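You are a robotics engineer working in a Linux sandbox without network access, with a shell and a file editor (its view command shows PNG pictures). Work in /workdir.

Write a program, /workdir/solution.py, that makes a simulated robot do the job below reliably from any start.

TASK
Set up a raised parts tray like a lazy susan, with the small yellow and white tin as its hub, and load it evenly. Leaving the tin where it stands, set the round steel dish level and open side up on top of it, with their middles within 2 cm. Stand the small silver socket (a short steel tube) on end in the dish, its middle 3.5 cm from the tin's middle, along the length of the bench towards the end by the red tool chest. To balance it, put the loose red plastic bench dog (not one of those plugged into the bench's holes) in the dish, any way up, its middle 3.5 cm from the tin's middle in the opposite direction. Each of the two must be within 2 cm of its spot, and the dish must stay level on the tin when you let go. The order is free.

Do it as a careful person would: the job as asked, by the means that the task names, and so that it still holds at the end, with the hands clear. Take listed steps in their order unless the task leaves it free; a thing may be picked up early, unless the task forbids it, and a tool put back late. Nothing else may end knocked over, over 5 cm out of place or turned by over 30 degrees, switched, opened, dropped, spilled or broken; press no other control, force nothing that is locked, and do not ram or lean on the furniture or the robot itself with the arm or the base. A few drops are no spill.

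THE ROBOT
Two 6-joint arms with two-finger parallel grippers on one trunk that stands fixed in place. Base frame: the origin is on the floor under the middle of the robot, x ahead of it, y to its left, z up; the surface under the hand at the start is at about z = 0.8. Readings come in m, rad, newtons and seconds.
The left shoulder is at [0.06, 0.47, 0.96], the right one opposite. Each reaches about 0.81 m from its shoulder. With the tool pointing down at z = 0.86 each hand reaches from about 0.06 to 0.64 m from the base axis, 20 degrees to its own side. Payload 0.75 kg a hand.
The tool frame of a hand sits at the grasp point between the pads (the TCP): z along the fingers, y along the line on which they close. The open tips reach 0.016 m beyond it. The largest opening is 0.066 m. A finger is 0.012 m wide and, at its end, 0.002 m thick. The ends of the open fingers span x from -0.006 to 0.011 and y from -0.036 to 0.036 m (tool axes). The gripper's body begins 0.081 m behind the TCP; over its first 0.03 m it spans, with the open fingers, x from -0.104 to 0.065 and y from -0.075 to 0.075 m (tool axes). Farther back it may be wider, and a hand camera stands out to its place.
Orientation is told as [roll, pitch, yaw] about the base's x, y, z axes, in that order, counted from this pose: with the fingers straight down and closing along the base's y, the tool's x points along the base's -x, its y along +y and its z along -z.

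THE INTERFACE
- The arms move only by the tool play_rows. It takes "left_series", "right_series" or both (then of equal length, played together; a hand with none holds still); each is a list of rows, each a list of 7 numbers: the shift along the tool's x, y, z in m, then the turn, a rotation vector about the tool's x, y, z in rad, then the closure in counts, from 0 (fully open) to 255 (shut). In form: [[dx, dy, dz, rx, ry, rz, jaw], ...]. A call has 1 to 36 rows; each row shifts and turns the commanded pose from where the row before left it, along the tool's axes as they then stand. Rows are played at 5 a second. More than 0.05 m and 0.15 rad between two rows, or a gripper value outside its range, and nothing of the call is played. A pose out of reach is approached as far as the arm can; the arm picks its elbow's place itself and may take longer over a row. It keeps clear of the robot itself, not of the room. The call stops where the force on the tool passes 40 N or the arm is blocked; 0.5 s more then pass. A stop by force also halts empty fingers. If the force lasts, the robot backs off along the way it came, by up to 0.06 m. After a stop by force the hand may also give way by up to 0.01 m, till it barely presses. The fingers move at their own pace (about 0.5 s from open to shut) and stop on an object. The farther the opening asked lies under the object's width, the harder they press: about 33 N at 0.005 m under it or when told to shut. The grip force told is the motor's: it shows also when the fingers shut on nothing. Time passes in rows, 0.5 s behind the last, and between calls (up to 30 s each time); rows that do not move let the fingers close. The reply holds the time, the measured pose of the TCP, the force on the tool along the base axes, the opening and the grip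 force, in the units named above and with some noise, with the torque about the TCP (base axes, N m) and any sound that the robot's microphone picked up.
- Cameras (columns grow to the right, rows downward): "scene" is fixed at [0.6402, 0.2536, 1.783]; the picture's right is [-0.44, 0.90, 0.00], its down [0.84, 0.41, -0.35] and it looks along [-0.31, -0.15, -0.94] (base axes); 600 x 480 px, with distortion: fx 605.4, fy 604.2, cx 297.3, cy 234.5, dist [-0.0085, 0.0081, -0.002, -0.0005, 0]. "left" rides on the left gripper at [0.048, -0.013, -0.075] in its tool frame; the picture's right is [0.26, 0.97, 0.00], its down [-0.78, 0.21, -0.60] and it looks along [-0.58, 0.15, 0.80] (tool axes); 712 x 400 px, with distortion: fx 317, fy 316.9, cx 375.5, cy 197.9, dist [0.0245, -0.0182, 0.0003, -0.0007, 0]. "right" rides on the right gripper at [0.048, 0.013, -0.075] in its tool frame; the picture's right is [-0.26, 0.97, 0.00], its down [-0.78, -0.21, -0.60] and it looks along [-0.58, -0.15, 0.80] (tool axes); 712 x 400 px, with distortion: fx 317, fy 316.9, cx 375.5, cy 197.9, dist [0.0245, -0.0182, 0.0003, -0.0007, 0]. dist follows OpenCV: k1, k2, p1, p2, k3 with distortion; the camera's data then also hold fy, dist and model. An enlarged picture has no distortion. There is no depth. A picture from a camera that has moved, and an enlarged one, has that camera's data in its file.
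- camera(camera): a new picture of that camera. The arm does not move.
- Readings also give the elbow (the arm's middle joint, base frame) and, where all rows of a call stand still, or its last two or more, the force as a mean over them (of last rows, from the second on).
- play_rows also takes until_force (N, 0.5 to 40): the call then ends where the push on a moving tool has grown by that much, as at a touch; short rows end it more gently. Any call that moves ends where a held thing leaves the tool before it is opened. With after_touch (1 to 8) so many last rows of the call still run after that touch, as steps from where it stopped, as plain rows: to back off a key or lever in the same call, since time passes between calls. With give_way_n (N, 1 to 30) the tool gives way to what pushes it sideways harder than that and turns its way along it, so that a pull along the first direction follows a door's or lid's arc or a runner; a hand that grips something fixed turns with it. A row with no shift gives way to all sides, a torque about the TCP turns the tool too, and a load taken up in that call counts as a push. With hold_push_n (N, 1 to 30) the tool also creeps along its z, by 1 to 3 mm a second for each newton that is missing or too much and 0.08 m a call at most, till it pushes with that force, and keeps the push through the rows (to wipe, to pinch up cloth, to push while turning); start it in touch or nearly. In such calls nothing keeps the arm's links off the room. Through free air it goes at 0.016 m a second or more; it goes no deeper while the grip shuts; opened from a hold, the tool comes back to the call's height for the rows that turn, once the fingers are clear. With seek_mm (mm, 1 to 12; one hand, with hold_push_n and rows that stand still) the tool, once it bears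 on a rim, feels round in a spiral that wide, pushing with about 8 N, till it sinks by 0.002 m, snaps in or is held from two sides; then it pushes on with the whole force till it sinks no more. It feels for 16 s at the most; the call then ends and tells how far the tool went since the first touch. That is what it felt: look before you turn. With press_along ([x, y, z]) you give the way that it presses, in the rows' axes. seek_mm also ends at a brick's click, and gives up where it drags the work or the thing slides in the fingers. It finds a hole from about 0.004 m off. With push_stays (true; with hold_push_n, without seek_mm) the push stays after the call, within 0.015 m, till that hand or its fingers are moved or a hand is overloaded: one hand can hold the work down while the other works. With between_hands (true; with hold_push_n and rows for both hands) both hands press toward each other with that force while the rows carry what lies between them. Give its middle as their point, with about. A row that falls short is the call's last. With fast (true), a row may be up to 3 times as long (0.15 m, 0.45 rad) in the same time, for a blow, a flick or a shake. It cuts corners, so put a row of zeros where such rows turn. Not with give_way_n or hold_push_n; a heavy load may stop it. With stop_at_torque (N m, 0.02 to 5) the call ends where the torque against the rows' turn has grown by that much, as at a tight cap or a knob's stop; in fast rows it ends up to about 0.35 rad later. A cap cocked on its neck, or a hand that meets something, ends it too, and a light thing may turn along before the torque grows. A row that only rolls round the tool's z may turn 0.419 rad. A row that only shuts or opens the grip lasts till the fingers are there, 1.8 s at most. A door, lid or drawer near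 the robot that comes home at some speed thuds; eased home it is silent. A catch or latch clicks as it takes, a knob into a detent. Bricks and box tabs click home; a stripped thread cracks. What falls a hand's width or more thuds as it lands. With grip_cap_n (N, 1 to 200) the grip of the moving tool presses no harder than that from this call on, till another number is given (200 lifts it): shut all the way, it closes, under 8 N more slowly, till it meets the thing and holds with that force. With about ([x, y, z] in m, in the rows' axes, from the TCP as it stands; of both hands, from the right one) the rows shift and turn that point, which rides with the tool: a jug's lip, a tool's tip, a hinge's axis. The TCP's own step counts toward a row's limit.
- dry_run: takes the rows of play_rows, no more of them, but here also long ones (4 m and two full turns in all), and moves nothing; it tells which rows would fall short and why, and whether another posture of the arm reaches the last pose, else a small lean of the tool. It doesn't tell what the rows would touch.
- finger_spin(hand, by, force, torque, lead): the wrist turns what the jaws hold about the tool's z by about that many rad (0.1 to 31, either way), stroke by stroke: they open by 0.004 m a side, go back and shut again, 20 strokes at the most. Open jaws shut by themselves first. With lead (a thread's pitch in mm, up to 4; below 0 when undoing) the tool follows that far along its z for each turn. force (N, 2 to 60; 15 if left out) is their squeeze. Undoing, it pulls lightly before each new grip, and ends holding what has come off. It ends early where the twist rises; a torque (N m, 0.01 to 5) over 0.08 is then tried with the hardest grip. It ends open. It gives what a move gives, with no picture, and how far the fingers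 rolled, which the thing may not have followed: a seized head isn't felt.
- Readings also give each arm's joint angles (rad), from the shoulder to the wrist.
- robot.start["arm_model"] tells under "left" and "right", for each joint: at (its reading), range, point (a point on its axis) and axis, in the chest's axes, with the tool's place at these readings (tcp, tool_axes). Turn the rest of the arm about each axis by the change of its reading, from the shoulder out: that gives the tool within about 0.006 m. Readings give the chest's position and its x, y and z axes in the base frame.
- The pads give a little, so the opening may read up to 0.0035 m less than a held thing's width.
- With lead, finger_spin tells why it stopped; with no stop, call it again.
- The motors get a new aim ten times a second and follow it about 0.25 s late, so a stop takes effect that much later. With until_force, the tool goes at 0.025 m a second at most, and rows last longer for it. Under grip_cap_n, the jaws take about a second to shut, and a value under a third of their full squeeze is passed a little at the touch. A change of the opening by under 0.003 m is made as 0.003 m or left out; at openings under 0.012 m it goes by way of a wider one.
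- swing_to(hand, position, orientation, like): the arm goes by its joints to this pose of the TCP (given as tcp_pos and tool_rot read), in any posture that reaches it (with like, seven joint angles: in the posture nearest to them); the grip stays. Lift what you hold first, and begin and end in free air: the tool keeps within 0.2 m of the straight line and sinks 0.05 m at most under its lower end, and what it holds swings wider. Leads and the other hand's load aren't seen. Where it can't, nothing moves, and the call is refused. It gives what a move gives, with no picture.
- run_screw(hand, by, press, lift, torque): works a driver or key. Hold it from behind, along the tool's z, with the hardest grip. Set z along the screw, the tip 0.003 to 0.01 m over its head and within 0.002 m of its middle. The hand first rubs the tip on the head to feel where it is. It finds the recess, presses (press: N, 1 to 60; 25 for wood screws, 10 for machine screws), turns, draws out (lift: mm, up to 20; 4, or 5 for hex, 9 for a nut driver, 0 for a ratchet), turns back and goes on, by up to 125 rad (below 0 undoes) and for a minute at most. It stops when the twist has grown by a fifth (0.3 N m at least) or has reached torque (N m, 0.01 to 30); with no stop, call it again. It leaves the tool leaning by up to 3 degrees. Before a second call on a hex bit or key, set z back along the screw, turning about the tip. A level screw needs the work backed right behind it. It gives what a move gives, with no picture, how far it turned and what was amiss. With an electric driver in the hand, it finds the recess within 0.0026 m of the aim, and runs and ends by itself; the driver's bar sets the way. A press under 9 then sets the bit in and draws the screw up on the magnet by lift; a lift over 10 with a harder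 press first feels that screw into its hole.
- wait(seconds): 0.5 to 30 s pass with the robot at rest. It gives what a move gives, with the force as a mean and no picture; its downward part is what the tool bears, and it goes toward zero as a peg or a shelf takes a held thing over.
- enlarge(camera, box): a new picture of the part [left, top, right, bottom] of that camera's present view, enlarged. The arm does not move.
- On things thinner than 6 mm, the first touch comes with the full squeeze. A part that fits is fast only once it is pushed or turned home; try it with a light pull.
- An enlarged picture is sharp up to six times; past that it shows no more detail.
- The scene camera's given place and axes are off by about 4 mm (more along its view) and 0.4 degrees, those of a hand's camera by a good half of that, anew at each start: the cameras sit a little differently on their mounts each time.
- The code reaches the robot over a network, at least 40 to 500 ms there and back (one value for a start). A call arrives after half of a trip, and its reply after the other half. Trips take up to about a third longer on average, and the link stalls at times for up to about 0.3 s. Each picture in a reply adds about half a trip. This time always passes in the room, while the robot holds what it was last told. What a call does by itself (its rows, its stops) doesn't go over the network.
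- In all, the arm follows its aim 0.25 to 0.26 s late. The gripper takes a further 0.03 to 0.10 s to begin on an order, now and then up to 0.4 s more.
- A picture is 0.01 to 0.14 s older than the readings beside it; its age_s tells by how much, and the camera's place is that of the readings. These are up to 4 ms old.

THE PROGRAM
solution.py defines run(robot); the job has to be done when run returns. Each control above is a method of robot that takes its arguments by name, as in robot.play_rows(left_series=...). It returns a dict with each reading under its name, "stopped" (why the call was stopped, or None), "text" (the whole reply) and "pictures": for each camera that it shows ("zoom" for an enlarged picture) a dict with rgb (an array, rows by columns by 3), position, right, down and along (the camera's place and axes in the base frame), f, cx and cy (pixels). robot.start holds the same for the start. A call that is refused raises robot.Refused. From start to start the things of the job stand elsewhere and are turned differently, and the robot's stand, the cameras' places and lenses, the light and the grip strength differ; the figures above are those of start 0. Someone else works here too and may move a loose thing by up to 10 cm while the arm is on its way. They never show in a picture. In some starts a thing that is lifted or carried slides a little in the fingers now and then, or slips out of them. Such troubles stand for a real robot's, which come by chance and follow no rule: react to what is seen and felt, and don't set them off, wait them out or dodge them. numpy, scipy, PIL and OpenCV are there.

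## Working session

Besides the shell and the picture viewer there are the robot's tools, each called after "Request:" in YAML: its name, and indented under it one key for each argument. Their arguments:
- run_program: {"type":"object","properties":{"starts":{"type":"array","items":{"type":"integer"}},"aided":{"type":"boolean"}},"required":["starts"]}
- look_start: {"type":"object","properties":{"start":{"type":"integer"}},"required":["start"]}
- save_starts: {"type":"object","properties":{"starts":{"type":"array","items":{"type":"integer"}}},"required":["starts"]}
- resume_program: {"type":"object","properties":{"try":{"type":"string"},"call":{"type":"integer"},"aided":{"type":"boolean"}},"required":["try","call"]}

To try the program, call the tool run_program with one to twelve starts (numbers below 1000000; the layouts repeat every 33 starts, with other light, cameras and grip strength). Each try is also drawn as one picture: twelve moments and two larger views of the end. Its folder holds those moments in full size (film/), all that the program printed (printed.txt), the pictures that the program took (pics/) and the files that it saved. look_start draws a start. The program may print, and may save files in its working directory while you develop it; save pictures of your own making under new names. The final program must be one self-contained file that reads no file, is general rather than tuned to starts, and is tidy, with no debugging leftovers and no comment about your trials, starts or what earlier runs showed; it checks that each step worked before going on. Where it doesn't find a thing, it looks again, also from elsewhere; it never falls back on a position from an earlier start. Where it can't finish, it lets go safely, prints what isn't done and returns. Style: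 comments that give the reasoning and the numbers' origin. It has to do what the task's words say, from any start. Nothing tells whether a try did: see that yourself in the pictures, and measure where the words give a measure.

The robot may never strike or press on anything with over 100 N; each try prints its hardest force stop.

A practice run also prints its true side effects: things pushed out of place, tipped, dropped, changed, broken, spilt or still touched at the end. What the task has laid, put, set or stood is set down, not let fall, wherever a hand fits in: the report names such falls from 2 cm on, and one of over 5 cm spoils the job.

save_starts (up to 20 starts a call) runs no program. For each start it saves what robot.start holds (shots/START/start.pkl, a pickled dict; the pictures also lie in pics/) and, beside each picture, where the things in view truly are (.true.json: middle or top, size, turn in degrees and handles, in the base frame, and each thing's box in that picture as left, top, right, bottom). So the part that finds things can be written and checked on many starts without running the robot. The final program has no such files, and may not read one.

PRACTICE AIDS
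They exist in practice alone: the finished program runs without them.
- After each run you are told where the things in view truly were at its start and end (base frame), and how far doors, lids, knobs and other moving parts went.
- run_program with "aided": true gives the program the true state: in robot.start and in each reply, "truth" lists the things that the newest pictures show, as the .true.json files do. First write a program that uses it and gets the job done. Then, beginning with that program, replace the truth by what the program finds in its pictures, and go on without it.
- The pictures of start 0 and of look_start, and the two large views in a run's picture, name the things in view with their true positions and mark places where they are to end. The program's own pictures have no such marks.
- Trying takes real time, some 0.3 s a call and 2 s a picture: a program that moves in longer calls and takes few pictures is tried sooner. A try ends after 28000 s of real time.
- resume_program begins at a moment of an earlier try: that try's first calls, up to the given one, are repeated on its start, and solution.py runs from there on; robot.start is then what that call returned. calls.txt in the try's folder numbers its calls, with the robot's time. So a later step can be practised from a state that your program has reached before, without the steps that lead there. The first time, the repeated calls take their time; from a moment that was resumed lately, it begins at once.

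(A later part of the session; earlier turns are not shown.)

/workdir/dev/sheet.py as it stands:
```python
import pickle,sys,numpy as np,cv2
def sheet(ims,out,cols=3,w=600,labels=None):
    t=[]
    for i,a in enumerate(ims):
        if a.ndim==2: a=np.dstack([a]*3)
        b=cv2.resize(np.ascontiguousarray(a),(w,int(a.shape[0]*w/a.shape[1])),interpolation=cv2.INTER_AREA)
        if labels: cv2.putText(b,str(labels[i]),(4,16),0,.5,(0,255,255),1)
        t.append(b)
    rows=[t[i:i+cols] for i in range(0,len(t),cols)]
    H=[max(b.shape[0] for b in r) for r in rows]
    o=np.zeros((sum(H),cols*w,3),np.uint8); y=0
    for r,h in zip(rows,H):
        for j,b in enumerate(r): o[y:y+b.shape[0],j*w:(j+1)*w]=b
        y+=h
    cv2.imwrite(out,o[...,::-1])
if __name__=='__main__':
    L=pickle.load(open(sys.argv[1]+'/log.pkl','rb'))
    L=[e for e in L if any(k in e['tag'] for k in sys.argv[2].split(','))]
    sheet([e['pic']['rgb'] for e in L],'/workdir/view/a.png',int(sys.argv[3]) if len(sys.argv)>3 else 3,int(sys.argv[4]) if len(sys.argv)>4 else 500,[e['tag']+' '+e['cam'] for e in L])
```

```bash
cd /workdir && cut -c1-230 runs/009_start2/trace.txt
```

```text
[  3.5 c2 p0] SURVEY
[  3.5 c9 p7]   rest dish fit 0.60 at [415.7 323.3 821. ] foot 800.0 lean 0.0 | true d [-18.3  -2.7   0. ] foot 800 tilt 0
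[  3.5 c10 p8]   rest tin fit 0.65 at [317.   40.4 836. ] foot 800.0 lean 0.0 | true d [-18.   -3.6   0. ] foot 800 tilt 0
[  3.5 c11 p9]   rest socket fit 0.57 at [638.8 -47.7 814. ] foot 800.0 lean 0.0 | true d [147.8 159.3   0. ] foot 800 tilt 0
[  3.5 c12 p10]   rest socket fit 0.95 at [ 474.  -210.6  814. ] foot 800.0 lean 0.0 | true d [-17.   -3.6   0. ] foot 800 tilt 0
[  3.5 c13 p11]   rest dog fit 0.96 at [ 435.8 -127.6  820.5] foot 800.0 lean 0.0 | true d [-17.2  -3.6   0.5] foot 800 tilt 0
[  3.5 c13 p11] PLAN dish left cost 1.01 final True spot [317.   40.4 872. ] tilt 20 width 0.002
[  3.5 c13 p11] PICK
[  9.1 c14 p11]  jaw left 66 -> 66.0 force 0.0
[ 13.6 c15 p11]  follow left n 18 to [366.8 232.6 920.9] err [-0.2  0.1  1.8] 0.2deg q [-0.83, 0.44, 1.57, 0.35, 1.26, -0.43] sag [0, 0, 0, 0, 0, 0]
[ 13.6 c16 p12]  look left located True pose [350.6 230.9 923.5] jump [-16.   -1.8   0.8] 1.5deg errors [-15.9  -1.1   4.1  21.3   6.7  -9.1 -13.8  -1.   -0.1]
[ 13.6 c16 p12]   rest dish fit 0.57 at [415.7 323.  821. ] foot 800.0 lean 0.0 | true d [-18.3  -3.    0. ] foot 800 tilt 0
[ 13.6 c16 p12]   fit dish fit 0.55 at [415.9 322.8 821. ] foot 800.0 lean 0.0 | true d [-18.1  -3.2   0. ] foot 800 tilt 0 moved [ 0.2 -0.2  0. ] 0.0
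[ 16.1 c17 p12]  jaw left 26 -> 26.0 force 0.1
[ 17.9 c18 p12]  follow left n 5 to [372.2 241.  892.7] err [-0.7 -1.9 -1.5] 0.1deg q [-0.77, 0.51, 1.57, 0.35, 1.16, -0.41] sag [0, 0, 0, 0, 0, 0]
[ 17.9 c19 p13]  look left located True pose [371.3 239.6 891.5] jump [-0.2  0.4  0.3] 0.1deg errors [-11.   -0.9   5.1  21.5   3.5  -3.1 -15.3  -2.    0.6]
[ 17.9 c19 p13]   fit dish fit 0.50 at [415.7 323.1 821. ] foot 800.0 lean 0.0 | true d [-18.3  -2.9   0. ] foot 800 tilt 0 moved [-0.3  0.3  0. ] 0.0
[ 20.0 c20 p13]  follow left n 1 to [377.1 250.2 864.5] err [-0.7  0.2  0.5] 0.1deg q [-0.74, 0.55, 1.62, 0.36, 1.08, -0.42] sag [0, 2, -1, 1, 0, 0]
[ 20.0 c21 p14]  look left located True pose [376.6 250.6 864.8] jump [ 0.2  0.2 -0.2] 0.0deg errors [-10.9  -0.3   4.5  22.    3.6  -2.9 -15.3  -1.8   0.5]
[ 20.0 c21 p14]   fit dish fit 0.48 at [416.1 323.1 821. ] foot 800.0 lean 0.0 | true d [-17.9  -2.9   0. ] foot 800 tilt 0 moved [0.4 0.  0. ] 0.0
[ 22.4 c22 p14]  follow left n 1 to [382.6 259.2 836.3] err [-0.3  0.  -0.3] 0.2deg q [-0.71, 0.6, 1.65, 0.39, 0.99, -0.44] sag [0, 2, -3, 2, 2, -3]
[ 22.4 c23 p15]  look left located True pose [382.1 259.  836.2] jump [-0.3 -0.2  0.2] 0.1deg errors [-11.7  -1.2   4.7  22.6   5.2  -5.4 -15.3  -2.1   0.3]
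[ 22.4 c23 p15]   fit dish fit 0.50 at [416.  322.7 821. ] foot 800.0 lean 0.0 | true d [-18.   -3.3   0. ] foot 800 tilt 0 moved [-0.1 -0.5  0. ] 0.0
[ 25.7 c24 p15]  jaw left 2 -> 2.4 force 33.0
[ 26.5 c25 p15]  jaw left 0 -> 2.4 force 33.1
[ 26.5 c26 p16]  look left located True pose [382.8 261.6 833.5] jump [ 0.   0.  -0.5] 0.2deg errors [-11.   -0.9   5.4  21.    2.1  -4.9 -15.4  -1.8   0.3]
[ 26.5 c26 p16]   fit dish fit 0.24 at [421.6 331.  821. ] foot 800.0 lean 0.0 | true d [-8.4  2.  -2. ] foot 798 tilt 2 moved [5.6 8.4 0. ] 0.0
[ 26.5 c26 p16] PRINT Setback: the dish is not where it was.
[ 28.7 c27 p16]  jaw left 12 -> 12.4 force 0.0
[ 30.7 c28 p16]  follow left n 1 to [372.4 243.6 889.8] err [ 2.1 -1.8  2.7] 0.4deg q [-0.76, 0.51, 1.57, 0.35, 1.17, -0.4] sag [-1, 2, 5, 3, -2, -3]
[ 35.3 c29 p16]  follow left n 19 to [  60.1  220.  1050.2] err [-0.5  1.1  0.2] 0.3deg q [-1.5, -0.17, 1.77, -0.02, 1.53, 0.06] sag [-1, 2, 5, 3, -2, -3]
[ 36.1 c30 p16] SURVEY
[ 36.1 c31 p17]   rest dish fit 0.61 at [412.3 325.8 821. ] foot 800.0 lean 0.0 | true d [-18.7  -3.2   0. ] foot 800 tilt 0
[ 36.1 c32 p18]   rest tin fit 0.65 at [317.   40.4 836. ] foot 800.0 lean 0.0 | true d [-18.   -3.6   0. ] foot 800 tilt 0
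[ 36.1 c33 p19]   rest socket fit 0.95 at [ 474.  -210.6  814. ] foot 800.0 lean 0.0 | true d [-17.   -3.6   0. ] foot 800 tilt 0
[ 36.1 c34 p20]   rest dog fit 0.96 at [ 435.8 -127.6  820.5] foot 800.0 lean 0.0 | true d [-17.2  -3.6   0.5] foot 800 tilt 0
[ 36.1 c34 p20] PLAN dish left cost 1.00 final True spot [317.   40.4 872. ] tilt 20 width 0.002
[ 36.1 c34 p20] PICK
[ 39.7 c35 p20]  jaw left 66 -> 66.0 force 0.0
[ 45.3 c36 p20]  follow left n 24 to [388.6 426.  920.9] err [ 2.5 -0.2 -0. ] 0.4deg q [0.08, 0.23, 1.86, -0.43, 1.01, 0.03] sag [0, 0, 0, 0, 0, 0]
[ 45.3 c37 p21]  look left located True pose [389.5 425.5 921.2] jump [-1.6 -0.3  0.3] 0.1deg errors [ -7.9  -2.8   5.1  20.7   6.5  -0.9 -16.4  -3.   -0.1]
[ 45.3 c37 p21]   rest dish fit 0.53 at [412.6 325.7 821. ] foot 800.0 lean 0.0 | true d [-18.4  -3.3   0. ] foot 800 tilt 0
[ 45.3 c37 p21]   fit dish fit 0.48 at [412.8 325.4 821. ] foot 800.0 lean 0.0 | true d [-18.2  -3.6   0. ] foot 800 tilt 0 moved [ 0.3 -0.3  0. ] 0.0
[ 47.7 c38 p21]  jaw left 26 -> 26.0 force 0.0
[ 49.3 c39 p21]  follow left n 4 to [391.7 415.7 892.7] err [ 0.8 -0.4 -1. ] 0.3deg q [0.05, 0.29, 1.9, -0.46, 0.91, 0.04] sag [0, 0, 0, 0, 0, 0]
[ 49.3 c40 p22]  look left located True pose [392.5 415.2 891.9] jump [-0.1 -0.1  0.2] 0.2deg errors [ -8.4  -3.3   5.6  21.    3.9   0.9 -16.8  -3.1   0. ]
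[ 49.3 c40 p22]   fit dish fit 0.42 at [412.5 325.6 821. ] foot 800.0 lean 0.0 | true d [-18.5  -3.4   0. ] foot 800 tilt 0 moved [-0.4  0.2  0. ] 0.0
[ 51.5 c41 p22]  follow left n 1 to [394.  406.  864.5] err [ 0.1 -0.9 -0.1] 0.2deg q [0.02, 0.35, 1.92, -0.48, 0.82, 0.06] sag [3, 1, -1, -2, 3, 4]
[ 51.5 c42 p23]  look left located True pose [394.  405.2 864.5] jump [-0.1  0.1  0. ] 0.1deg errors [ -7.8  -3.3   5.4  19.9   6.    1.4 -16.7  -2.9  -0.1]
[ 51.5 c42 p23]   fit dish fit 0.40 at [411.8 325.5 821. ] foot 800.0 lean 0.0 | true d [-19.2  -3.5   0. ] foot 800 tilt 0 moved [-0.7 -0.1  0. ] 0.0
[ 53.6 c43 p23]  follow left n 1 to [396.  395.9 836.3] err [ 1.1  1.  -0.7] 0.1deg q [-0.0, 0.43, 1.94, -0.53, 0.73, 0.1] sag [1, -2, 1, -1, 4, 2]
[ 53.6 c44 p24]  look left located True pose [396.8 396.7 835.3] jump [-0.3 -0.2 -0.3] 0.1deg errors [ -8.4  -2.8   5.9  20.3   4.7   1.7 -16.9  -3.1  -0. ]
[ 53.6 c44 p24]   fit dish fit 0.39 at [412.4 325.7 821. ] foot 800.0 lean 0.0 | true d [-18.6  -3.3   0. ] foot 800 tilt 0 moved [0.6 0.2 0. ] 0.0
[ 56.8 c45 p24]  jaw left 2 -> 3.4 force 6.0
[ 62.4 c46 p24]  jaw left 0 -> 3.3 force 5.4
[ 62.4 c47 p25]  look left located True pose [396.8 394.6 833.7] jump [ 0.2  0.1 -0.1] 0.2deg errors [ -8.7  -3.    6.5  21.3   1.1  -1.5 -17.1  -3.2   0. ]
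[ 62.4 c47 p25]   fit dish fit 0.29 at [408.9 325.2 821. ] foot 800.0 lean 0.0 | true d [-20.1  -3.8  -1. ] foot 799 tilt 1 moved [-3.5 -0.5  0. ] 0.0
[ 64.5 c48 p25]  follow left n 1 to [396.8 394.6 853.7] err [-0.7  0.9 -1.2] 0.5deg q [-0.01, 0.39, 1.92, -0.5, 0.79, 0.05] sag [1, -4, 2, -6, 1, 4]
[ 64.5 c49 p26]  look left located True pose [396.2 395.5 851.9] jump [ 0.2 -0.  -0.6] 0.1deg errors [ -9.   -2.1   6.7  22.5  -0.1  -2.2 -16.9  -3.3  -0.1]
[ 64.5 c49 p26]   fit dish fit 0.13 at [408.7 325.2 838.4] foot 816.6 lean 0.7 | true d [-18.3  -5.8   9.4] foot 794 tilt 8 moved [ 0.6 -0.9 -0.3] 0.7
[ 64.5 c49 p26]   fit dish fit 0.41 at [408.9 328.1 830.2] foot 800.3 lean 8.4 | true d [-18.1  -2.9   1.2] foot 794 tilt 8 moved [ 0.9  1.9 -8.5] 7.9
[ 64.5 c49 p26]   held [  5.2 -57.   43.6] axis [-0.001, -0.472, -0.882] width 4.6
[ 64.5 c49 p26] SET_DOWN
[ 69.8 c50 p26]  follow left n 16 to [340.4 107.5 929.6] err [ 2.2 -0.3 -0.2] 0.3deg q [-0.68, 0.5, 1.49, -0.55, 1.0, -0.17] sag [1, -4, 2, -6, 1, 4]
[ 69.8 c51 p27]  look left located True pose [343.  107.5 929.5] jump [0.5 0.4 0.1] 0.2deg errors [ -9.1  -3.9   8.6  21.7  -2.8  -0.8 -16.4  -2.9  -0.3]
[ 69.8 c51 p27]   fit dish fit 0.40 at [319.6  39.  916.9] foot 895.1 lean 0.7 | true d [-18.4  -5.    0.9] foot 894 tilt 1 moved [ 0.  -1.5 -0.9] 0.4
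[ 69.8 c51 p27]   fit dish fit 0.41 at [320.2  39.1 916.6] foot 894.4 lean 1.2 | true d [-17.8  -4.9   0.6] foot 894 tilt 1 moved [ 0.7 -1.4 -1.1] 2.7
[ 69.8 c51 p27]   held [  5.2 -57.   43.6] axis [-0.001, -0.472, -0.882] width 4.6
[ 72.0 c52 p27]  follow left n 1 to [340.4 107.5 918.6] err [-0.1  1.2 -2.8] 0.6deg q [-0.69, 0.52, 1.51, -0.56, 0.97, -0.15] sag [0, -7, 2, -8, 0, 1]
[ 73.0 c53 p27]  follow left n 1 to [340.4 107.5 918.6] err [-1.3  1.3 -1.5] 0.3deg q [-0.69, 0.51, 1.52, -0.57, 0.97, -0.15] sag [0, -6, 2, -7, 0, 0]
[ 73.9 c54 p27]  follow left n 1 to [340.4 107.5 918.6] err [ 2.3 -0.1  2.6] 0.7deg q [-0.69, 0.51, 1.5, -0.56, 0.97, -0.15] sag [0, -6, 6, -12, 0, 0]
[ 73.9 c55 p28]  look left located True pose [342.8 107.1 921.4] jump [ 0.  -0.2  0.1] 0.1deg errors [ -9.1  -3.9   8.4  20.4  -2.8  -0.1 -16.4  -3.   -0.4]
[ 73.9 c55 p28]   fit dish fit 0.40 at [319.2  38.5 908.4] foot 886.4 lean 0.9 | true d [-18.8  -4.5   0.4] foot 886 tilt 1 moved [ 0.  -1.7 -1.2] 0.3
[ 73.9 c55 p28]   fit dish fit 0.42 at [320.9  40.8 911.9] foot 888.6 lean 2.1 | true d [-17.1  -2.2   3.9] foot 886 tilt 1 moved [1.7 0.7 2.3] 2.3
[ 73.9 c55 p28]   held [  5.2 -57.   43.6] axis [-0.001, -0.472, -0.882] width 4.6
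[ 76.2 c56 p28]  follow left n 1 to [340.4 107.5 909.6] err [-1.5  1.2 -1.7] 0.6deg q [-0.69, 0.53, 1.53, -0.57, 0.95, -0.14] sag [0, -6, 3, -13, -2, 3]
[ 77.2 c57 p28]  follow left n 1 to [340.4 107.5 909.6] err [ 0.8 -1.8  0.9] 0.2deg q [-0.69, 0.53, 1.52, -0.58, 0.95, -0.14] sag [0, -6, 7, -13, -2, 4]
[ 78.1 c58 p28]  follow left n 1 to [340.4 107.5 909.6] err [-2.4  1.8 -2.5] 0.5deg q [-0.69, 0.52, 1.53, -0.58, 0.95, -0.14] sag [0, -6, 1, -12, -2, 4]
[ 79.1 c59 p28]  follow left n 1 to [340.4 107.5 905.6] err [ 1.  -1.2  0.7] 0.4deg q [-0.69, 0.53, 1.53, -0.58, 0.93, -0.13] sag [0, -6, 1, -12, -2, 4]
[ 80.3 c60 p28]  follow left n 1 to [340.4 107.5 902.6] err [ 1.6 -1.5  2.3] 0.6deg q [-0.69, 0.54, 1.53, -0.59, 0.93, -0.12] sag [0, -6, 1, -12, -2, 4]
[ 81.5 c61 p28]  follow left n 1 to [340.4 107.5 899.6] err [ 2.1 -0.1  3.3] 0.8deg q [-0.68, 0.53, 1.54, -0.59, 0.92, -0.11] sag [0, -6, 1, -12, -2, 4]
[ 81.5 c62 p29]  look left located True pose [342.4 107.4 903. ] jump [-0.1  0.1  0. ] 0.1deg errors [ -9.   -4.1   8.7  19.2  -3.3   1.7 -16.5  -2.8  -0.4]
[ 81.5 c62 p29]   fit dish fit 0.30 at [323.9  43.2 900.5] foot 874.1 lean 5.0 | true d [-12.1  -0.8   3.5] foot 865 tilt 6 moved [4.3 3.2 8.6] 4.7
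[ 81.5 c62 p29]   fit dish fit 0.43 at [315.   41.7 899. ] foot 872.0 lean 5.6 | true d [-21.   -2.3   2. ] foot 865 tilt 6 moved [-4.6  1.7  7.1] 5.0
[ 81.5 c62 p29]   held [ 10.  -60.   37.1] axis [0.018, -0.396, -0.918] width 3.3
[ 85.1 c63 p29]  jaw left 26 -> 25.9 force 0.0
[ 87.1 c64 p29]  follow left n 3 to [348.7 135.9 955.3] err [ 1.  -1.1  5.7] 0.8deg q [-0.62, 0.42, 1.5, -0.56, 1.07, -0.14] sag [-1, -1, 5, -8, -4, 1]
[ 91.7 c65 p29]  follow left n 19 to [  60.1  220.  1050.2] err [-1.5  0.4  1.1] 0.6deg q [-1.5, -0.17, 1.77, -0.03, 1.54, 0.07] sag [-1, -1, 5, -8, -4, 1]
[ 92.5 c66 p29] SURVEY
[ 92.5 c67 p30]   rest dish fit 0.54 at [318.7  38.2 893. ] foot 872.0 lean 0.0 | true d [-17.3  -3.8   0. ] foot 872 tilt 0
[ 92.5 c68 p31]   rest socket fit 0.95 at [ 474.  -210.6  814. ] foot 800.0 lean 0.0 | true d [-17.   -3.6   0. ] foot 800 tilt 0
[ 92.5 c69 p32]   rest dog fit 0.96 at [ 435.8 -127.6  820.5] foot 800.0 lean 0.0 | true d [-17.2  -3.6   0.5] foot 800 tilt 0
[ 92.5 c69 p32] PLAN socket right cost 1.83 final True spot [317.   75.4 886. ] tilt 15 width 0.018
[ 92.5 c69 p32] PICK
[ 95.4 c70 p32]  jaw right 66 -> 66.0 force 0.0
[101.7 c71 p32]  follow right n 27 to [ 494.5 -231.2  910.8] err [0.  2.3 1.2] 0.2deg q [0.41, 0.81, 0.99, 0.24, 1.45, 1.15] sag [0, 0, 0, 0, 0, 0]
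[101.7 c72 p33]  look right located True pose [ 478.  -235.9  915.8] jump [-16.5  -7.    3.8] 4.2deg errors [ -3.   -2.    5.7  42.6  42.  -48.6  -5.4  -9.8   1.1]
[101.7 c72 p33]   rest socket fit 0.73 at [ 473.8 -210.7  814. ] foot 800.0 lean 0.0 | true d [-17.2  -3.7   0. ] foot 800 tilt 0
[101.7 c72 p33]   fit socket fit 0.59 at [ 472.6 -210.8  814. ] foot 800.0 lean 0.0 | true d [-18.4  -3.8   0. ] foot 800 tilt 0 moved [-1.1 -0.1  0. ] 0.0
[104.5 c73 p33]  jaw right 42 -> 42.0 force 0.1
[106.0 c74 p33]  follow right n 4 to [ 487.7 -225.8  881.8] err [-0.7 -1.  -2.8] 0.4deg q [0.44, 0.86, 1.01, 0.2, 1.33, 1.21] sag [0, 0, 0, 0, 0, 0]
[106.0 c75 p34]  look right located True pose [ 487.1 -226.3  879. ] jump [0.1 0.4 0. ] 0.1deg errors [ -1.1  -1.7   5.5  43.3  39.4 -47.7  -5.3 -10.5   1.3]
[106.0 c75 p34]   fit socket fit 0.78 at [ 473.7 -210.3  814. ] foot 800.0 lean 0.0 | true d [-17.3  -3.3   0. ] foot 800 tilt 0 moved [1.1 0.5 0. ] 0.0
[108.2 c76 p34]  follow right n 1 to [ 483.3 -219.8  852.8] err [ 1.  -0.6 -0.5] 0.3deg q [0.45, 0.89, 1.06, 0.21, 1.25, 1.2] sag [1, 1, -2, 0, 4, 2]
[108.2 c77 p35]  look right located True pose [ 484.  -220.1  852.1] jump [-0.3  0.2 -0.3] 0.1deg errors [ -0.9  -1.2   5.3  43.2  40.3 -46.6  -5.3 -10.3   1.1]
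[108.2 c77 p35]   fit socket fit 0.80 at [ 473.6 -210.4  814. ] foot 800.0 lean 0.0 | true d [-17.4  -3.4   0. ] foot 800 tilt 0 moved [-0.1 -0.1  0. ] 0.0
[110.3 c78 p35]  follow right n 1 to [ 477.7 -214.5  823.8] err [0.2 0.3 0. ] 0.4deg q [0.46, 0.92, 1.1, 0.22, 1.17, 1.2] sag [1, 2, -4, 0, 8, -1]
[110.3 c79 p36]  look right located True pose [ 477.7 -213.8  823.7] jump [-0.2  0.4 -0.2] 0.1deg errors [ -0.7  -0.9   4.8  44.1  40.9 -48.   -5.4 -10.2   0.9]
[110.3 c79 p36]   fit socket fit 0.88 at [ 473.5 -210.6  814. ] foot 800.0 lean 0.0 | true d [-17.5  -3.6   0. ] foot 800 tilt 0 moved [-0.1 -0.2  0. ] 0.0
[113.0 c80 p36]  jaw right 18 -> 18.1 force 0.1
[114.0 c81 p36]  jaw right 0 -> 14.5 force 33.1
[114.0 c82 p37]  look right located True pose [ 475.2 -213.9  819.1] jump [-0.   0.1 -0. ] 0.0deg errors [ -0.6  -0.9   4.7  44.   41.  -48.   -5.4 -10.1   0.9]
[114.0 c82 p37]   fit socket fit 0.67 at [ 473.7 -213.1  814. ] foot 800.0 lean 0.0 | true d [-17.3  -4.1  -2. ] foot 801 tilt 1 moved [ 0.2 -2.5  0. ] 0.0
[116.1 c83 p37]  follow right n 1 to [ 475.2 -213.9  839.1] err [ 0.4 -0.1  0.4] 0.5deg q [0.47, 0.9, 1.08, 0.21, 1.23, 1.2] sag [1, 0, 1, 3, 3, 0]
[116.1 c84 p38]  look right located True pose [ 476.1 -214.2  839.5] jump [ 0.4 -0.2 -0. ] 0.2deg errors [ -1.3  -1.2   4.7  44.8  39.3 -46.9  -5.4 -10.3   0.7]
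[116.1 c84 p38]   fit socket fit 0.71 at [ 474.8 -213.9  831.8] foot 817.8 lean 0.5 | true d [-17.2  -4.9  -4.2] foot 822 tilt 1 moved [ 0.3 -0.5 -2.5] 0.6
[116.1 c84 p38]   fit socket fit 0.66 at [ 475.8 -214.5  829. ] foot 814.4 lean 4.3 | true d [-16.2  -5.5  -7. ] foot 822 tilt 1 moved [ 1.3 -1.1 -5.3] 4.5
[116.1 c84 p38]   held [ 0.3 -0.4  5.4] axis [0.263, -0.008, -0.965] width 14.5
[116.1 c84 p38] SET_DOWN
[127.3 c86 p38]  follow right n 42 to [316.2  73.9 930.1] err [-0.2 -0.7 -0.1] 0.4deg q [1.16, 1.04, 0.51, -0.13, 1.31, -2.72] sag [1, 0, 1, 3, 3, 0]
[127.3 c87 p39]  look right located True pose [318.4  75.5 934.3] jump [2.5 2.3 4.3] 0.8deg errors [ -6.7  -5.8  -1.6  42.9  37.4 -47.4  -7.   -7.9  -0.1]
[127.3 c87 p39]   fit socket fit 0.53 at [319.   76.8 928.4] foot 914.2 lean 1.1 | true d [-19.   -4.2  -1.6] foot 916 tilt 1 moved [-0.2 -0.2 -0.8] 0.6
[127.3 c87 p39]   fit socket fit 0.71 at [314.5  71.2 921.9] foot 905.7 lean 19.6 | true d [-23.5  -9.8  -8.1] foot 916 tilt 1 moved [-4.8 -5.9 -7.3] 21.1
[127.3 c87 p39]   held [-8.9  0.5 10.3] axis [0.568, -0.091, -0.818] width 14.5
[129.4 c88 p39]  follow right n 1 to [318.6  75.9 927.6] err [-1.1  0.2 -1.5] 0.8deg q [1.17, 0.79, 1.08, -0.24, 0.66, -2.6] sag [0, -4, 7, -2, -7, 1]
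[129.4 c89 p40]  look right located True pose [317.1  76.4 926.6] jump [-0.4  0.3  0.5] 0.3deg errors [ -6.5  -2.   -6.9  44.4  42.2 -53.2  -7.4  -8.1   1.1]
[129.4 c89 p40]   fit socket fit 0.73 at [315.   75.5 913. ] foot 898.8 lean 1.9 | true d [-22.   -6.5  -9. ] foot 905 tilt 19 moved [-0.4 -0.2  0. ] 1.2
[129.4 c89 p40]   fit socket fit 0.73 at [315.3  75.5 913.1] foot 898.9 lean 1.4 | true d [-21.7  -6.5  -8.9] foot 905 tilt 19 moved [-0.1 -0.2  0. ] 0.4
[129.4 c89 p40]   held [-8.9  0.5 10.3] axis [0.568, -0.091, -0.818] width 14.5
[131.3 c90 p40]  follow right n 1 to [318.6  75.9 918.6] err [-1.7  0.5  0.4] 0.2deg q [1.17, 0.79, 1.11, -0.25, 0.62, -2.59] sag [0, -3, 7, -4, -7, 2]
[132.7 c91 p40]  follow right n 1 to [318.6  75.9 914.6] err [-0.3 -0.7 -1. ] 0.3deg q [1.17, 0.79, 1.12, -0.25, 0.6, -2.59] sag [0, -3, 7, -4, -7, 2]
[133.6 c92 p40]  follow right n 1 to [318.6  75.9 911.6] err [ 0.8 -0.2  0.6] 0.3deg q [1.17, 0.8, 1.12, -0.26, 0.6, -2.58] sag [0, -3, 7, -4, -7, 2]
[134.6 c93 p40]  follow right n 1 to [318.6  75.9 908.6] err [ 1.2 -0.1 -0.9] 0.5deg q [1.17, 0.8, 1.13, -0.26, 0.58, -2.58] sag [0, -3, 7, -4, -7, 2]
[135.6 c94 p40]  follow right n 1 to [318.6  75.9 905.6] err [ 1.  -1.3 -0.4] 0.2deg q [1.17, 0.81, 1.13, -0.26, 0.58, -2.57] sag [0, -3, 7, -4, -7, 2]
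[135.6 c95 p41]  look right located True pose [319.1  74.7 905.4] jump [-0.5  0.1  0.3] 0.1deg errors [ -5.8  -2.2  -6.7  42.5  41.  -51.3  -7.8  -8.3   1.1]
[135.6 c95 p41]   fit socket fit 0.59 at [317.8  74.  891.6] foot 877.5 lean 1.0 | true d [-21.2  -7.   -9.4] foot 884 tilt 19 moved [ 0.2 -0.2 -0.2] 0.9
[135.6 c95 p41]   fit socket fit 0.63 at [319.1  74.6 896.4] foot 881.6 lean 5.9 | true d [-19.9  -6.4  -4.6] foot 884 tilt 19 moved [1.6 0.4 4.6] 6.0
[135.6 c95 p41]   held [-8.9  0.5 10.3] axis [0.568, -0.091, -0.818] width 14.5
[138.7 c96 p41]  jaw right 42 -> 41.5 force 0.0
[140.7 c97 p41]  follow right n 3 to [298.6  46.8 954.2] err [ 0.9 -1.2 -1.1] 0.2deg q [1.18, 0.64, 1.25, -0.26, 0.64, -2.57] sag [1, -2, 4, -4, -5, 2]
[147.1 c98 p41]  follow right n 28 to [  60.1 -220.  1050.2] err [0.  1.3 0.3] 0.3deg q [1.55, -0.13, 1.76, -0.04, 1.48, 0.02] sag [1, -2, 4, -4, -5, 2]
[147.9 c99 p41] SURVEY
[147.9 c100 p42]   rest dish fit 0.52 at [318.6  38.3 893. ] foot 872.0 lean 0.0 | true d [-17.4  -3.7   0. ] foot 872 tilt 0
[147.9 c101 p43]   rest socket fit 0.62 at [325.9  81.  900. ] foot 886.0 lean 0.0 | true d [-17.1  -4.    0. ] foot 886 tilt 0
[147.9 c102 p44]   rest dog fit 0.96 at [ 435.8 -127.6  820.5] foot 800.0 lean 0.0 | true d [-17.2  -3.6   0.5] foot 800 tilt 0
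[147.9 c102 p44] PLAN dog right cost 1.04 final True spot [317.    5.4 886. ] tilt 10 width 0.027
[147.9 c102 p44] PICK
[151.0 c103 p44]  jaw right 66 -> 66.0 force 0.0
[156.6 c104 p44]  follow right n 24 to [ 425.7 -117.1  933. ] err [ 0.2 -0.1 -0.6] 0.2deg q [0.84, 0.82, 0.89, -0.22, 1.41, 1.71] sag [0, 0, 0, 0, 0, 0]
[156.6 c105 p45]  look right located True pose [ 425.8 -118.2  930.8] jump [-0.1 -1.  -1.6] 0.4deg errors [ -7.6   1.3  -6.7  44.9  42.6 -50.2  -7.8  -8.6   1.5]
[156.6 c105 p45]   rest dog fit 0.98 at [ 435.8 -127.6  820.5] foot 800.0 lean 0.0 | true d [-17.2  -3.6   0.5] foot 800 tilt 0
[156.6 c105 p45]   fit dog fit 1.00 at [ 435.5 -127.7  820.5] foot 800.0 lean 0.0 | true d [-17.5  -3.7   0.5] foot 800 tilt 0 moved [-0.3 -0.   0. ] 0.1
[160.1 c106 p45]  jaw right 51 -> 51.0 force 0.1
[161.7 c107 p45]  follow right n 4 to [ 429.  -120.9  903.4] err [-0.1  0.4 -1.9] 0.1deg q [0.83, 0.84, 0.96, -0.22, 1.32, 1.72] sag [0, 0, 0, 0, 0, 0]
[161.7 c108 p46]  look right located True pose [ 428.8 -120.1  901.6] jump [-0.1  0.4  0. ] 0.1deg errors [ -7.4   1.1  -7.2  46.2  44.3 -51.1  -7.6  -8.3   1.3]
[161.7 c108 p46]   fit dog fit 1.00 at [ 435.5 -127.7  820.5] foot 800.0 lean 0.0 | true d [-17.5  -3.7   0.5] foot 800 tilt 0 moved [ 0.1 -0.1  0. ] 0.3
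[163.9 c109 p46]  follow right n 1 to [ 432.6 -124.8  873.9] err [-0.6  0.   1.1] 0.2deg q [0.83, 0.86, 1.01, -0.23, 1.24, 1.72] sag [-1, 1, 1, 2, -3, -1]
[163.9 c110 p47]  look right located True pose [ 431.8 -124.9  874.7] jump [-0.3 -0.1 -0.3] 0.1deg errors [ -7.1   1.9  -6.3  45.7  41.5 -52.   -7.9  -8.6   1.5]
[163.9 c110 p47]   fit dog fit 1.00 at [ 435.3 -127.7  820.5] foot 800.0 lean 0.0 | true d [-17.7  -3.7   0.5] foot 800 tilt 0 moved [-0.2  0.1  0. ] 0.0
[166.3 c111 p47]  follow right n 1 to [ 436.  -128.4  844.4] err [-0.8  1.  -0.9] 0.3deg q [0.82, 0.9, 1.05, -0.23, 1.16, 1.73] sag [-3, 1, -2, 2, 2, -2]
[166.3 c112 p48]  look right located True pose [ 434.7 -127.1  843.3] jump [-0.5  0.3 -0.2] 0.2deg errors [ -6.1   2.1  -6.2  45.7  42.  -53.6  -8.   -8.6   1.5]
[166.3 c112 p48]   fit dog fit 1.00 at [ 435.3 -127.6  820.5] foot 800.0 lean 0.0 | true d [-17.7  -3.6   0.5] foot 800 tilt 0 moved [0. 0. 0.] 0.0
[168.8 c113 p48]  jaw right 27 -> 27.2 force 0.1
[169.8 c114 p48]  jaw right 0 -> 26.9 force 33.1
[169.8 c115 p49]  look right located True pose [ 435.2 -129.7  839.5] jump [ 0.1 -0.2 -0.2] 0.1deg errors [ -6.2   2.3  -5.8  44.5  40.3 -52.1  -8.1  -8.7   1.5]
[169.8 c115 p49]   fit dog fit 0.88 at [ 434.4 -129.1  820.5] foot 800.0 lean 0.0 | true d [-17.6  -4.1  -0.5] foot 800 tilt 0 moved [-0.9 -1.5  0. ] 1.0
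[171.9 c116 p49]  follow right n 1 to [ 435.2 -129.7  859.5] err [-0.4  1.3  0.2] 0.4deg q [0.81, 0.88, 1.02, -0.22, 1.22, 1.71] sag [-3, -2, 4, -1, -4, 0]
[171.9 c117 p50]  look right located True pose [ 435.1 -128.4  859.5] jump [ 0.3 -0.1 -0.2] 0.1deg errors [ -6.8   3.   -5.9  45.1  40.4 -52.3  -8.   -8.6   1.6]
[171.9 c117 p50]   fit dog fit 0.89 at [ 434.7 -128.6  839.2] foot 818.5 lean 0.8 | true d [-17.3  -4.6  -1.8] foot 820 tilt 1 moved [ 0.6 -0.8 -1.3] 1.2
[171.9 c117 p50]   fit dog fit 0.89 at [ 434.9 -129.   838.8] foot 818.1 lean 1.4 | true d [-17.1  -5.   -2.2] foot 820 tilt 1 moved [ 0.7 -1.1 -1.7] 1.6
[171.9 c117 p50]   held [ 4.3 -0.1 18.5] axis [-0.173, -0.004, -0.985] width 26.9
[171.9 c117 p50] SET_DOWN
[177.6 c118 p50]  follow right n 18 to [317.3   6.3 950.5] err [ 1.1 -0.4 -2.9] 0.4deg q [1.08, 0.8, 0.88, -0.05, 1.25, 0.08] sag [-3, -2, 4, -1, -4, 0]
[177.6 c119 p51]  look right located True pose [318.8   5.4 948.2] jump [ 0.4 -0.6  0.7] 0.6deg errors [ -4.4   3.   -7.7  34.2  40.6 -45.   -8.4  -9.2   1.6]
[177.6 c119 p51]   fit dog fit 0.84 at [318.4   4.8 929.1] foot 908.4 lean 1.1 | true d [-18.6  -4.2  -0.9] foot 909 tilt 1 moved [-0.3  0.3 -0.2] 1.4
[177.6 c119 p51]   fit dog fit 0.84 at [318.6   4.9 928.8] foot 908.0 lean 1.8 | true d [-18.4  -4.1  -1.2] foot 909 tilt 1 moved [-0.1  0.4 -0.5] 1.7
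[177.6 c119 p51]   held [ 4.3 -0.1 18.5] axis [-0.173, -0.004, -0.985] width 26.9
[179.6 c120 p51]  follow right n 1 to [317.3   6.3 939.5] err [-0.9 -0.3 -0.4] 0.1deg q [1.08, 0.8, 0.9, -0.04, 1.23, 0.07] sag [-3, 0, 0, -2, -1, 0]
[179.6 c121 p52]  look right located True pose [316.6   6.6 939.6] jump [0.2 0.6 0.5] 0.1deg errors [ -4.5   3.3  -9.5  34.9  44.2 -44.8  -8.1  -8.3   1.8]
[179.6 c121 p52]   fit dog fit 0.77 at [316.1   5.8 920.5] foot 899.9 lean 0.6 | true d [-17.9  -3.2   0.5] foot 900 tilt 0 moved [-0.1  0.1 -0.1] 0.8
[179.6 c121 p52]   fit dog fit 0.77 at [316.5   6.3 919.9] foot 899.0 lean 2.4 | true d [-17.5  -2.7  -0.1] foot 900 tilt 0 moved [ 0.3  0.6 -0.7] 2.5
[179.6 c121 p52]   held [ 4.3 -0.1 18.5] axis [-0.173, -0.004, -0.985] width 26.9
[181.5 c122 p52]  follow right n 1 to [317.3   6.3 930.5] err [ 1.  -0.7 -2.3] 0.4deg q [1.08, 0.81, 0.93, -0.05, 1.19, 0.07] sag [-3, 0, -5, 2, 4, 0]
[182.6 c123 p52]  follow right n 1 to [317.3   6.3 930.5] err [-0.9 -0.   1.3] 0.4deg q [1.08, 0.81, 0.91, -0.04, 1.21, 0.08] sag [-3, 0, 1, 1, -4, 0]
[183.8 c124 p52]  follow right n 1 to [317.3   6.3 926.5] err [ 0.4  0.8 -0.6] 0.3deg q [1.08, 0.81, 0.93, -0.05, 1.18, 0.07] sag [-3, 0, 1, 1, -4, 0]
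[184.8 c125 p52]  follow right n 1 to [317.3   6.3 923.5] err [0.6 0.9 2.2] 0.4deg q [1.08, 0.81, 0.94, -0.05, 1.18, 0.07] sag [-3, 0, 1, 1, -4, 0]
[186.0 c126 p52]  follow right n 1 to [317.3   6.3 920.5] err [0.9 1.1 5. ] 0.9deg q [1.08, 0.8, 0.95, -0.05, 1.16, 0.07] sag [-3, 0, 1, 1, -4, 0]
[186.0 c127 p53]  look right located True pose [317.8   7.  925.6] jump [-0.4 -0.4  0.1] 0.1deg errors [ -4.5   2.7  -8.2  36.1  42.9 -45.4  -8.3  -8.8   2. ]
[186.0 c127 p53]   fit dog fit 0.64 at [318.    6.9 906.3] foot 885.6 lean 1.3 | true d [-18.   -3.1   0.3] foot 886 tilt 1 moved [ 0.3  0.6 -0.3] 0.4
[186.0 c127 p53]   fit dog fit 0.65 at [317.9   7.1 906.2] foot 885.5 lean 1.7 | true d [-18.1  -2.9   0.2] foot 886 tilt 1 moved [ 0.2  0.8 -0.4] 1.2
[186.0 c127 p53]   held [ 4.3 -0.1 18.5] axis [-0.173, -0.004, -0.985] width 26.9
[188.8 c128 p53]  jaw right 51 -> 51.0 force 0.2
[190.8 c129 p53]  follow right n 3 to [312.   -2.8 973.2] err [ 0.7 -0.7  2.2] 0.4deg q [1.08, 0.74, 0.89, -0.05, 1.3, 0.07] sag [-3, 5, -3, 1, 0, 0]
[195.3 c130 p53]  follow right n 18 to [  60.1 -220.  1050.2] err [ 0.1 -0.4  0.3] 0.3deg q [1.54, -0.13, 1.76, -0.04, 1.48, 0.02] sag [-3, 5, -3, 1, 0, 0]
[196.1 c131 p53] SURVEY
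[196.1 c132 p54]   rest dish fit 0.52 at [318.7  38.5 893. ] foot 872.0 lean 0.0 | true d [-17.3  -3.5   0. ] foot 872 tilt 0
[196.1 c133 p55]   rest socket fit 0.55 at [325.6  82.1 900. ] foot 886.0 lean 0.0 | true d [-17.4  -2.9   0. ] foot 886 tilt 0
[196.1 c134 p56]   rest dog fit 0.82 at [319.1   6.7 906.5] foot 886.0 lean 0.0 | true d [-16.9  -3.3   0.5] foot 886 tilt 0
[196.1 c134 p56] PRINT The dish is on the tin, with the socket and the dog at their spots.
```

View /workdir/runs/009_start2/film.png

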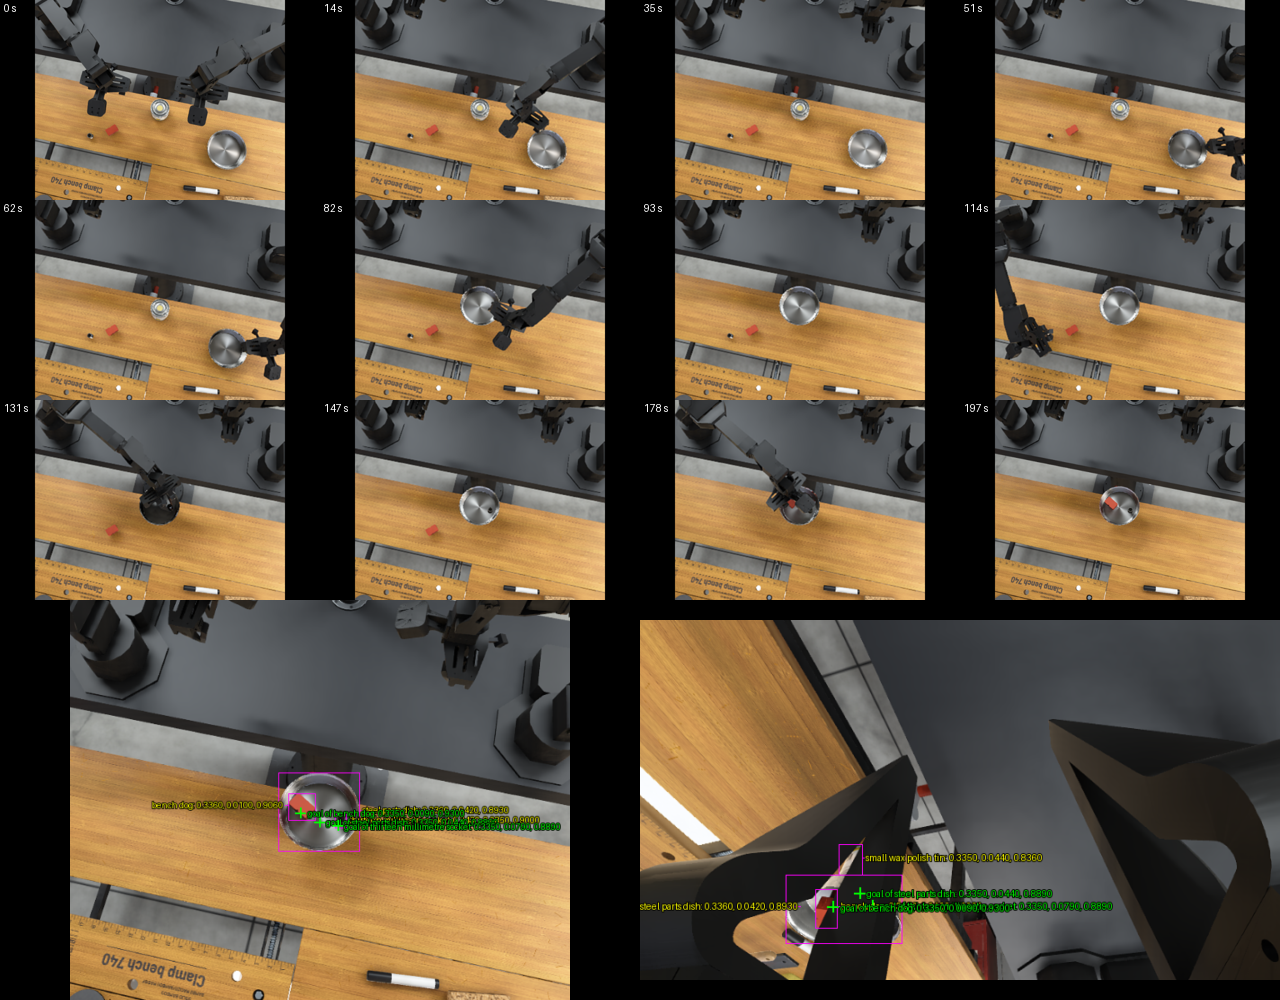

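```bash
cd /workdir && cut -c1-200 runs/009_start3/trace.txt | sed -n '16,60p' | grep -v follow; echo; cut -c1-200 runs/009_start5/trace.txt | grep -v follow | sed 's/errors.*//' | sed -n '16,45p'; python dev/show.py 009_start3 14-19 3 520
```

```text
[ 18.9 c19 p13]  look left located True pose [340.1 257.9 891.5] jump [ 0.1 -0.1  0.4] 0.2deg errors [ -2.7  -1.4   1.2 -19.7  -1.1 -25.7  -5.8  -0.5   0.1]
[ 18.9 c19 p13]   fit dish fit 0.50 at [362.8 349.1 821. ] foot 800.0 lean 0.0 | true d [-7.2 -1.9  0. ] foot 800 tilt 0 moved [ 0.3 -0.1  0. ] 0.0
[ 21.2 c21 p14]  look left located True pose [344.7 268.6 862.6] jump [-0.2  0.1 -0.8] 0.1deg errors [ -0.4   1.1   2.  -16.8  -6.8 -26.3  -7.2  -0.8   0.5]
[ 21.2 c21 p14]   fit dish fit 0.50 at [362.3 349.1 821. ] foot 800.0 lean 0.0 | true d [-7.7 -1.9  0. ] foot 800 tilt 0 moved [-0.5  0.   0. ] 0.0
[ 23.4 c23 p15]  look left located True pose [346.8 278.1 836.6] jump [-0.1 -0.5  0.3] 0.3deg errors [ -5.2  -1.6  -0.3 -16.2   4.4 -28.9  -6.   -0.9  -1.1]
[ 23.4 c23 p15]   fit dish fit 0.48 at [362.5 349.1 821. ] foot 800.0 lean 0.0 | true d [-7.5 -1.9  0. ] foot 800 tilt 0 moved [0.2 0.  0. ] 0.0
[ 26.9 c24 p15]  jaw left 2 -> 3.0 force 3.7
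[ 32.5 c25 p15]  jaw left 0 -> 2.6 force 3.9
[ 32.5 c26 p16]  look left located False pose [347.7 279.8 834.9] jump [0. 0. 0.] 0.0deg errors [ -5.2  -1.6  -0.3 -16.2   4.4 -28.9  -6.   -0.9  -1.1]
[ 32.5 c26 p16]   fit dish fit 0.31 at [368.8 353.4 821. ] foot 800.0 lean 0.0 | true d [-0.2  3.4  0. ] foot 800 tilt 1 moved [6.3 4.2 0. ] 0.0
[ 36.6 c28 p17]  look left located True pose [349.1 278.3 855. ] jump [ 0.4  0.2 -0.2] 0.2deg errors [ -3.7  -2.3   0.1 -16.3   2.3 -29.   -6.1  -0.8  -1.4]
[ 36.6 c28 p17]   fit dish fit 0.14 at [372.5 352.9 841.8] foot 819.5 lean 1.2 | true d [ 2.5  5.9 10.8] foot 797 tilt 9 moved [2.5 1.1 1. ] 1.6
[ 36.6 c28 p17]   fit dish fit 0.29 at [372.1 349.  828.7] foot 797.6 lean 9.5 | true d [ 2.1  2.  -2.3] foot 797 tilt 9 moved [  2.   -2.9 -12.1] 9.3
[ 36.6 c28 p17]   held [-4.4 60.2 50.7] axis [-0.044, 0.494, -0.868] width 4.6
[ 36.6 c28 p17] SET_DOWN
[ 42.0 c30 p18]  look left located True pose [259.7  48.4 930.5] jump [0.8 0.1 0.5] 0.4deg errors [ -8.3  -8.3   7.6 -15.8  -3.4 -37.7  -3.1  -0.5  -1.5]
[ 42.0 c30 p18]   fit dish fit 0.22 at [330.1  84.6 921.9] foot 896.2 lean 4.3 | true d [-0.9 -5.4  2.9] foot 882 tilt 9 moved [0.5 2.7 5.8] 4.6
[ 42.0 c30 p18]   fit dish fit 0.29 at [323.5  85.6 925. ] foot 897.6 lean 5.9 | true d [-7.5 -4.4  6. ] foot 882 tilt 9 moved [-6.2  3.7  8.9] 5.9
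[ 42.0 c30 p18]   held [ 1.4 61.6 41. ] axis [0.023, 0.427, -0.904] width 2.3
[ 45.4 c33 p19]  look left located True pose [266.6  44.3 916.7] jump [ 0.2  0.2 -0.2] 0.2deg errors [ -6.5  -8.2   6.5 -18.5  -4.3 -36.1  -3.4  -0.2  -1.8]
[ 45.4 c33 p19]   fit dish fit 0.23 at [328.9  81.7 904.8] foot 881.7 lean 2.0 | true d [-7.1 -6.3  4.8] foot 871 tilt 5 moved [ 0.1 -1.1 -0.9] 1.7
[ 45.4 c33 p19]   fit dish fit 0.25 at [333.   83.1 900. ] foot 874.0 lean 4.6 | true d [-3.  -4.9 -0. ] foot 871 tilt 5 moved [ 4.1  0.2 -5.8] 4.7
[ 45.4 c33 p19] PRINT Setback: the dish is not in the fingers as it was.

[ 20.4 c20 p14]   fit dish fit 0.45 at [444.6  64.6 821. ] foot 800.0 lean 0.0 | true d [1.6 3.6 0. ] foot 800 tilt 0 moved [-0.8  0.4  0. ] 0.0
[ 22.8 c22 p15]  look right located True pose [372.2  26.8 865. ] jump [-0.3 -0.5 -0.5] 0.2deg 
[ 22.8 c22 p15]   fit dish fit 0.45 at [445.5  63.4 821. ] foot 800.0 lean 0.0 | true d [2.5 2.4 0. ] foot 800 tilt 0 moved [ 0.9 -1.1  0. ] 0.0
[ 25.3 c24 p16]  look right located True pose [380.6  30.6 836.8] jump [-0.1  0.4 -0.1] 0.2deg 
[ 25.3 c24 p16]   fit dish fit 0.43 at [445.2  64.1 821. ] foot 800.0 lean 0.0 | true d [2.2 3.1 0. ] foot 800 tilt 0 moved [-0.3  0.7  0. ] 0.0
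[ 29.7 c25 p16]  jaw right 2 -> 3.3 force 32.9
[ 30.8 c26 p16]  jaw right 0 -> 3.3 force 33.0
[ 30.8 c27 p17]  look right located True pose [382.   32.2 836.3] jump [-0.1 -0.5 -0.4] 0.1deg 
[ 30.8 c27 p17]   fit dish fit 0.34 at [448.5  60.  821. ] foot 800.0 lean 0.0 | true d [ 3.5  2.  -1. ] foot 799 tilt 1 moved [ 3.3 -4.1  0. ] 0.0
[ 33.0 c29 p18]  look right located True pose [382.5  30.3 851.4] jump [ 0.9 -0.1  0.6] 0.3deg 
[ 33.0 c29 p18]   fit dish fit 0.40 at [448.   58.  835.4] foot 813.0 lean 1.3 | true d [ 3.   2.  -0.6] foot 814 tilt 0 moved [-0.8  0.5  1. ] 1.4
[ 33.0 c29 p18]   fit dish fit 0.42 at [448.   59.1 834.7] foot 811.8 lean 1.8 | true d [ 3.   3.1 -1.3] foot 814 tilt 0 moved [-0.8  1.5  0.3] 2.1
[ 33.0 c29 p18]   held [  9.7 -61.8  39. ] axis [0.003, -0.343, -0.939] width 3.3
[ 33.0 c29 p18] SET_DOWN
[ 37.8 c31 p19]  look right located False pose [ 288.4 -134.5  930.5] jump [0. 0. 0.] 0.0deg 
[ 37.8 c31 p19]   fit dish fit 0.14 at [ 354.9 -106.7  916.2] foot 894.6 lean 0.5 | true d [ 1.9 -1.7 17.2] foot 872 tilt 4 moved [-0.3  0.9  1.4] 0.7
[ 37.8 c31 p19]   fit dish fit 0.39 at [ 357.4 -104.9  898.5] foot 873.2 lean 4.0 | true d [ 4.4  0.1 -0.5] foot 872 tilt 4 moved [  2.2   2.7 -16.4] 4.2
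[ 37.8 c31 p19]   held [  8.3 -59.3  55.4] axis [0.073, -0.359, -0.93] width 2.2
[ 41.5 c33 p20]  look right located False pose [ 284.4 -135.   935.8] jump [0. 0. 0.] 0.0deg 
[ 41.5 c33 p20]   fit dish fit 0.35 at [ 355.5 -108.2  905.7] foot 883.9 lean 0.7 | true d [ 4.5 -0.2 -0.3] foot 885 tilt 1 moved [ 0.1 -0.2 -0.1] 0.7
[ 41.5 c33 p20]   fit dish fit 0.36 at [ 355.1 -109.2  906.6] foot 884.0 lean 1.5 | true d [ 4.1 -1.2  0.6] foot 885 tilt 1 moved [-0.3 -1.2  0.8] 1.3
[ 41.5 c33 p20]   held [  8.3 -59.3  55.4] axis [0.073, -0.359, -0.93] width 2.2
[ 48.8 c39 p21]  look right located False pose [ 285.1 -132.   919.6] jump [0. 0. 0.] 0.0deg 
[ 48.8 c39 p21]   fit dish fit 0.35 at [ 356.4 -103.   895.1] foot 870.6 lean 3.2 | true d [4.4 1.  0.1] foot 869 tilt 3 moved [0.2 0.7 4.1] 2.3
[ 48.8 c39 p21]   fit dish fit 0.39 at [ 356.9 -103.4  894.6] foot 870.5 lean 2.9 | true d [ 4.9  0.6 -0.4] foot 869 tilt 3 moved [0.7 0.4 3.7] 2.7
[ 48.8 c39 p21]   held [  8.3 -59.3  55.4] axis [0.073, -0.359, -0.93] width 2.2
[ 52.6 c40 p21]  jaw right 26 -> 25.5 force 0.2
[ 58.5 c43 p21] SURVEY
[ 58.5 c44 p22]   rest dish fit 0.55 at [ 354.8 -100.4  893. ] foot 872.0 lean 0.0 | true d [1.8 2.6 0. ] foot 872 tilt 0
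[ 58.5 c45 p23]   rest socket fit 0.94 at [ 517.2 -277.6  814. ] foot 800.0 lean 0.0 | true d [2.2 1.4 0. ] foot 800 tilt 0
```

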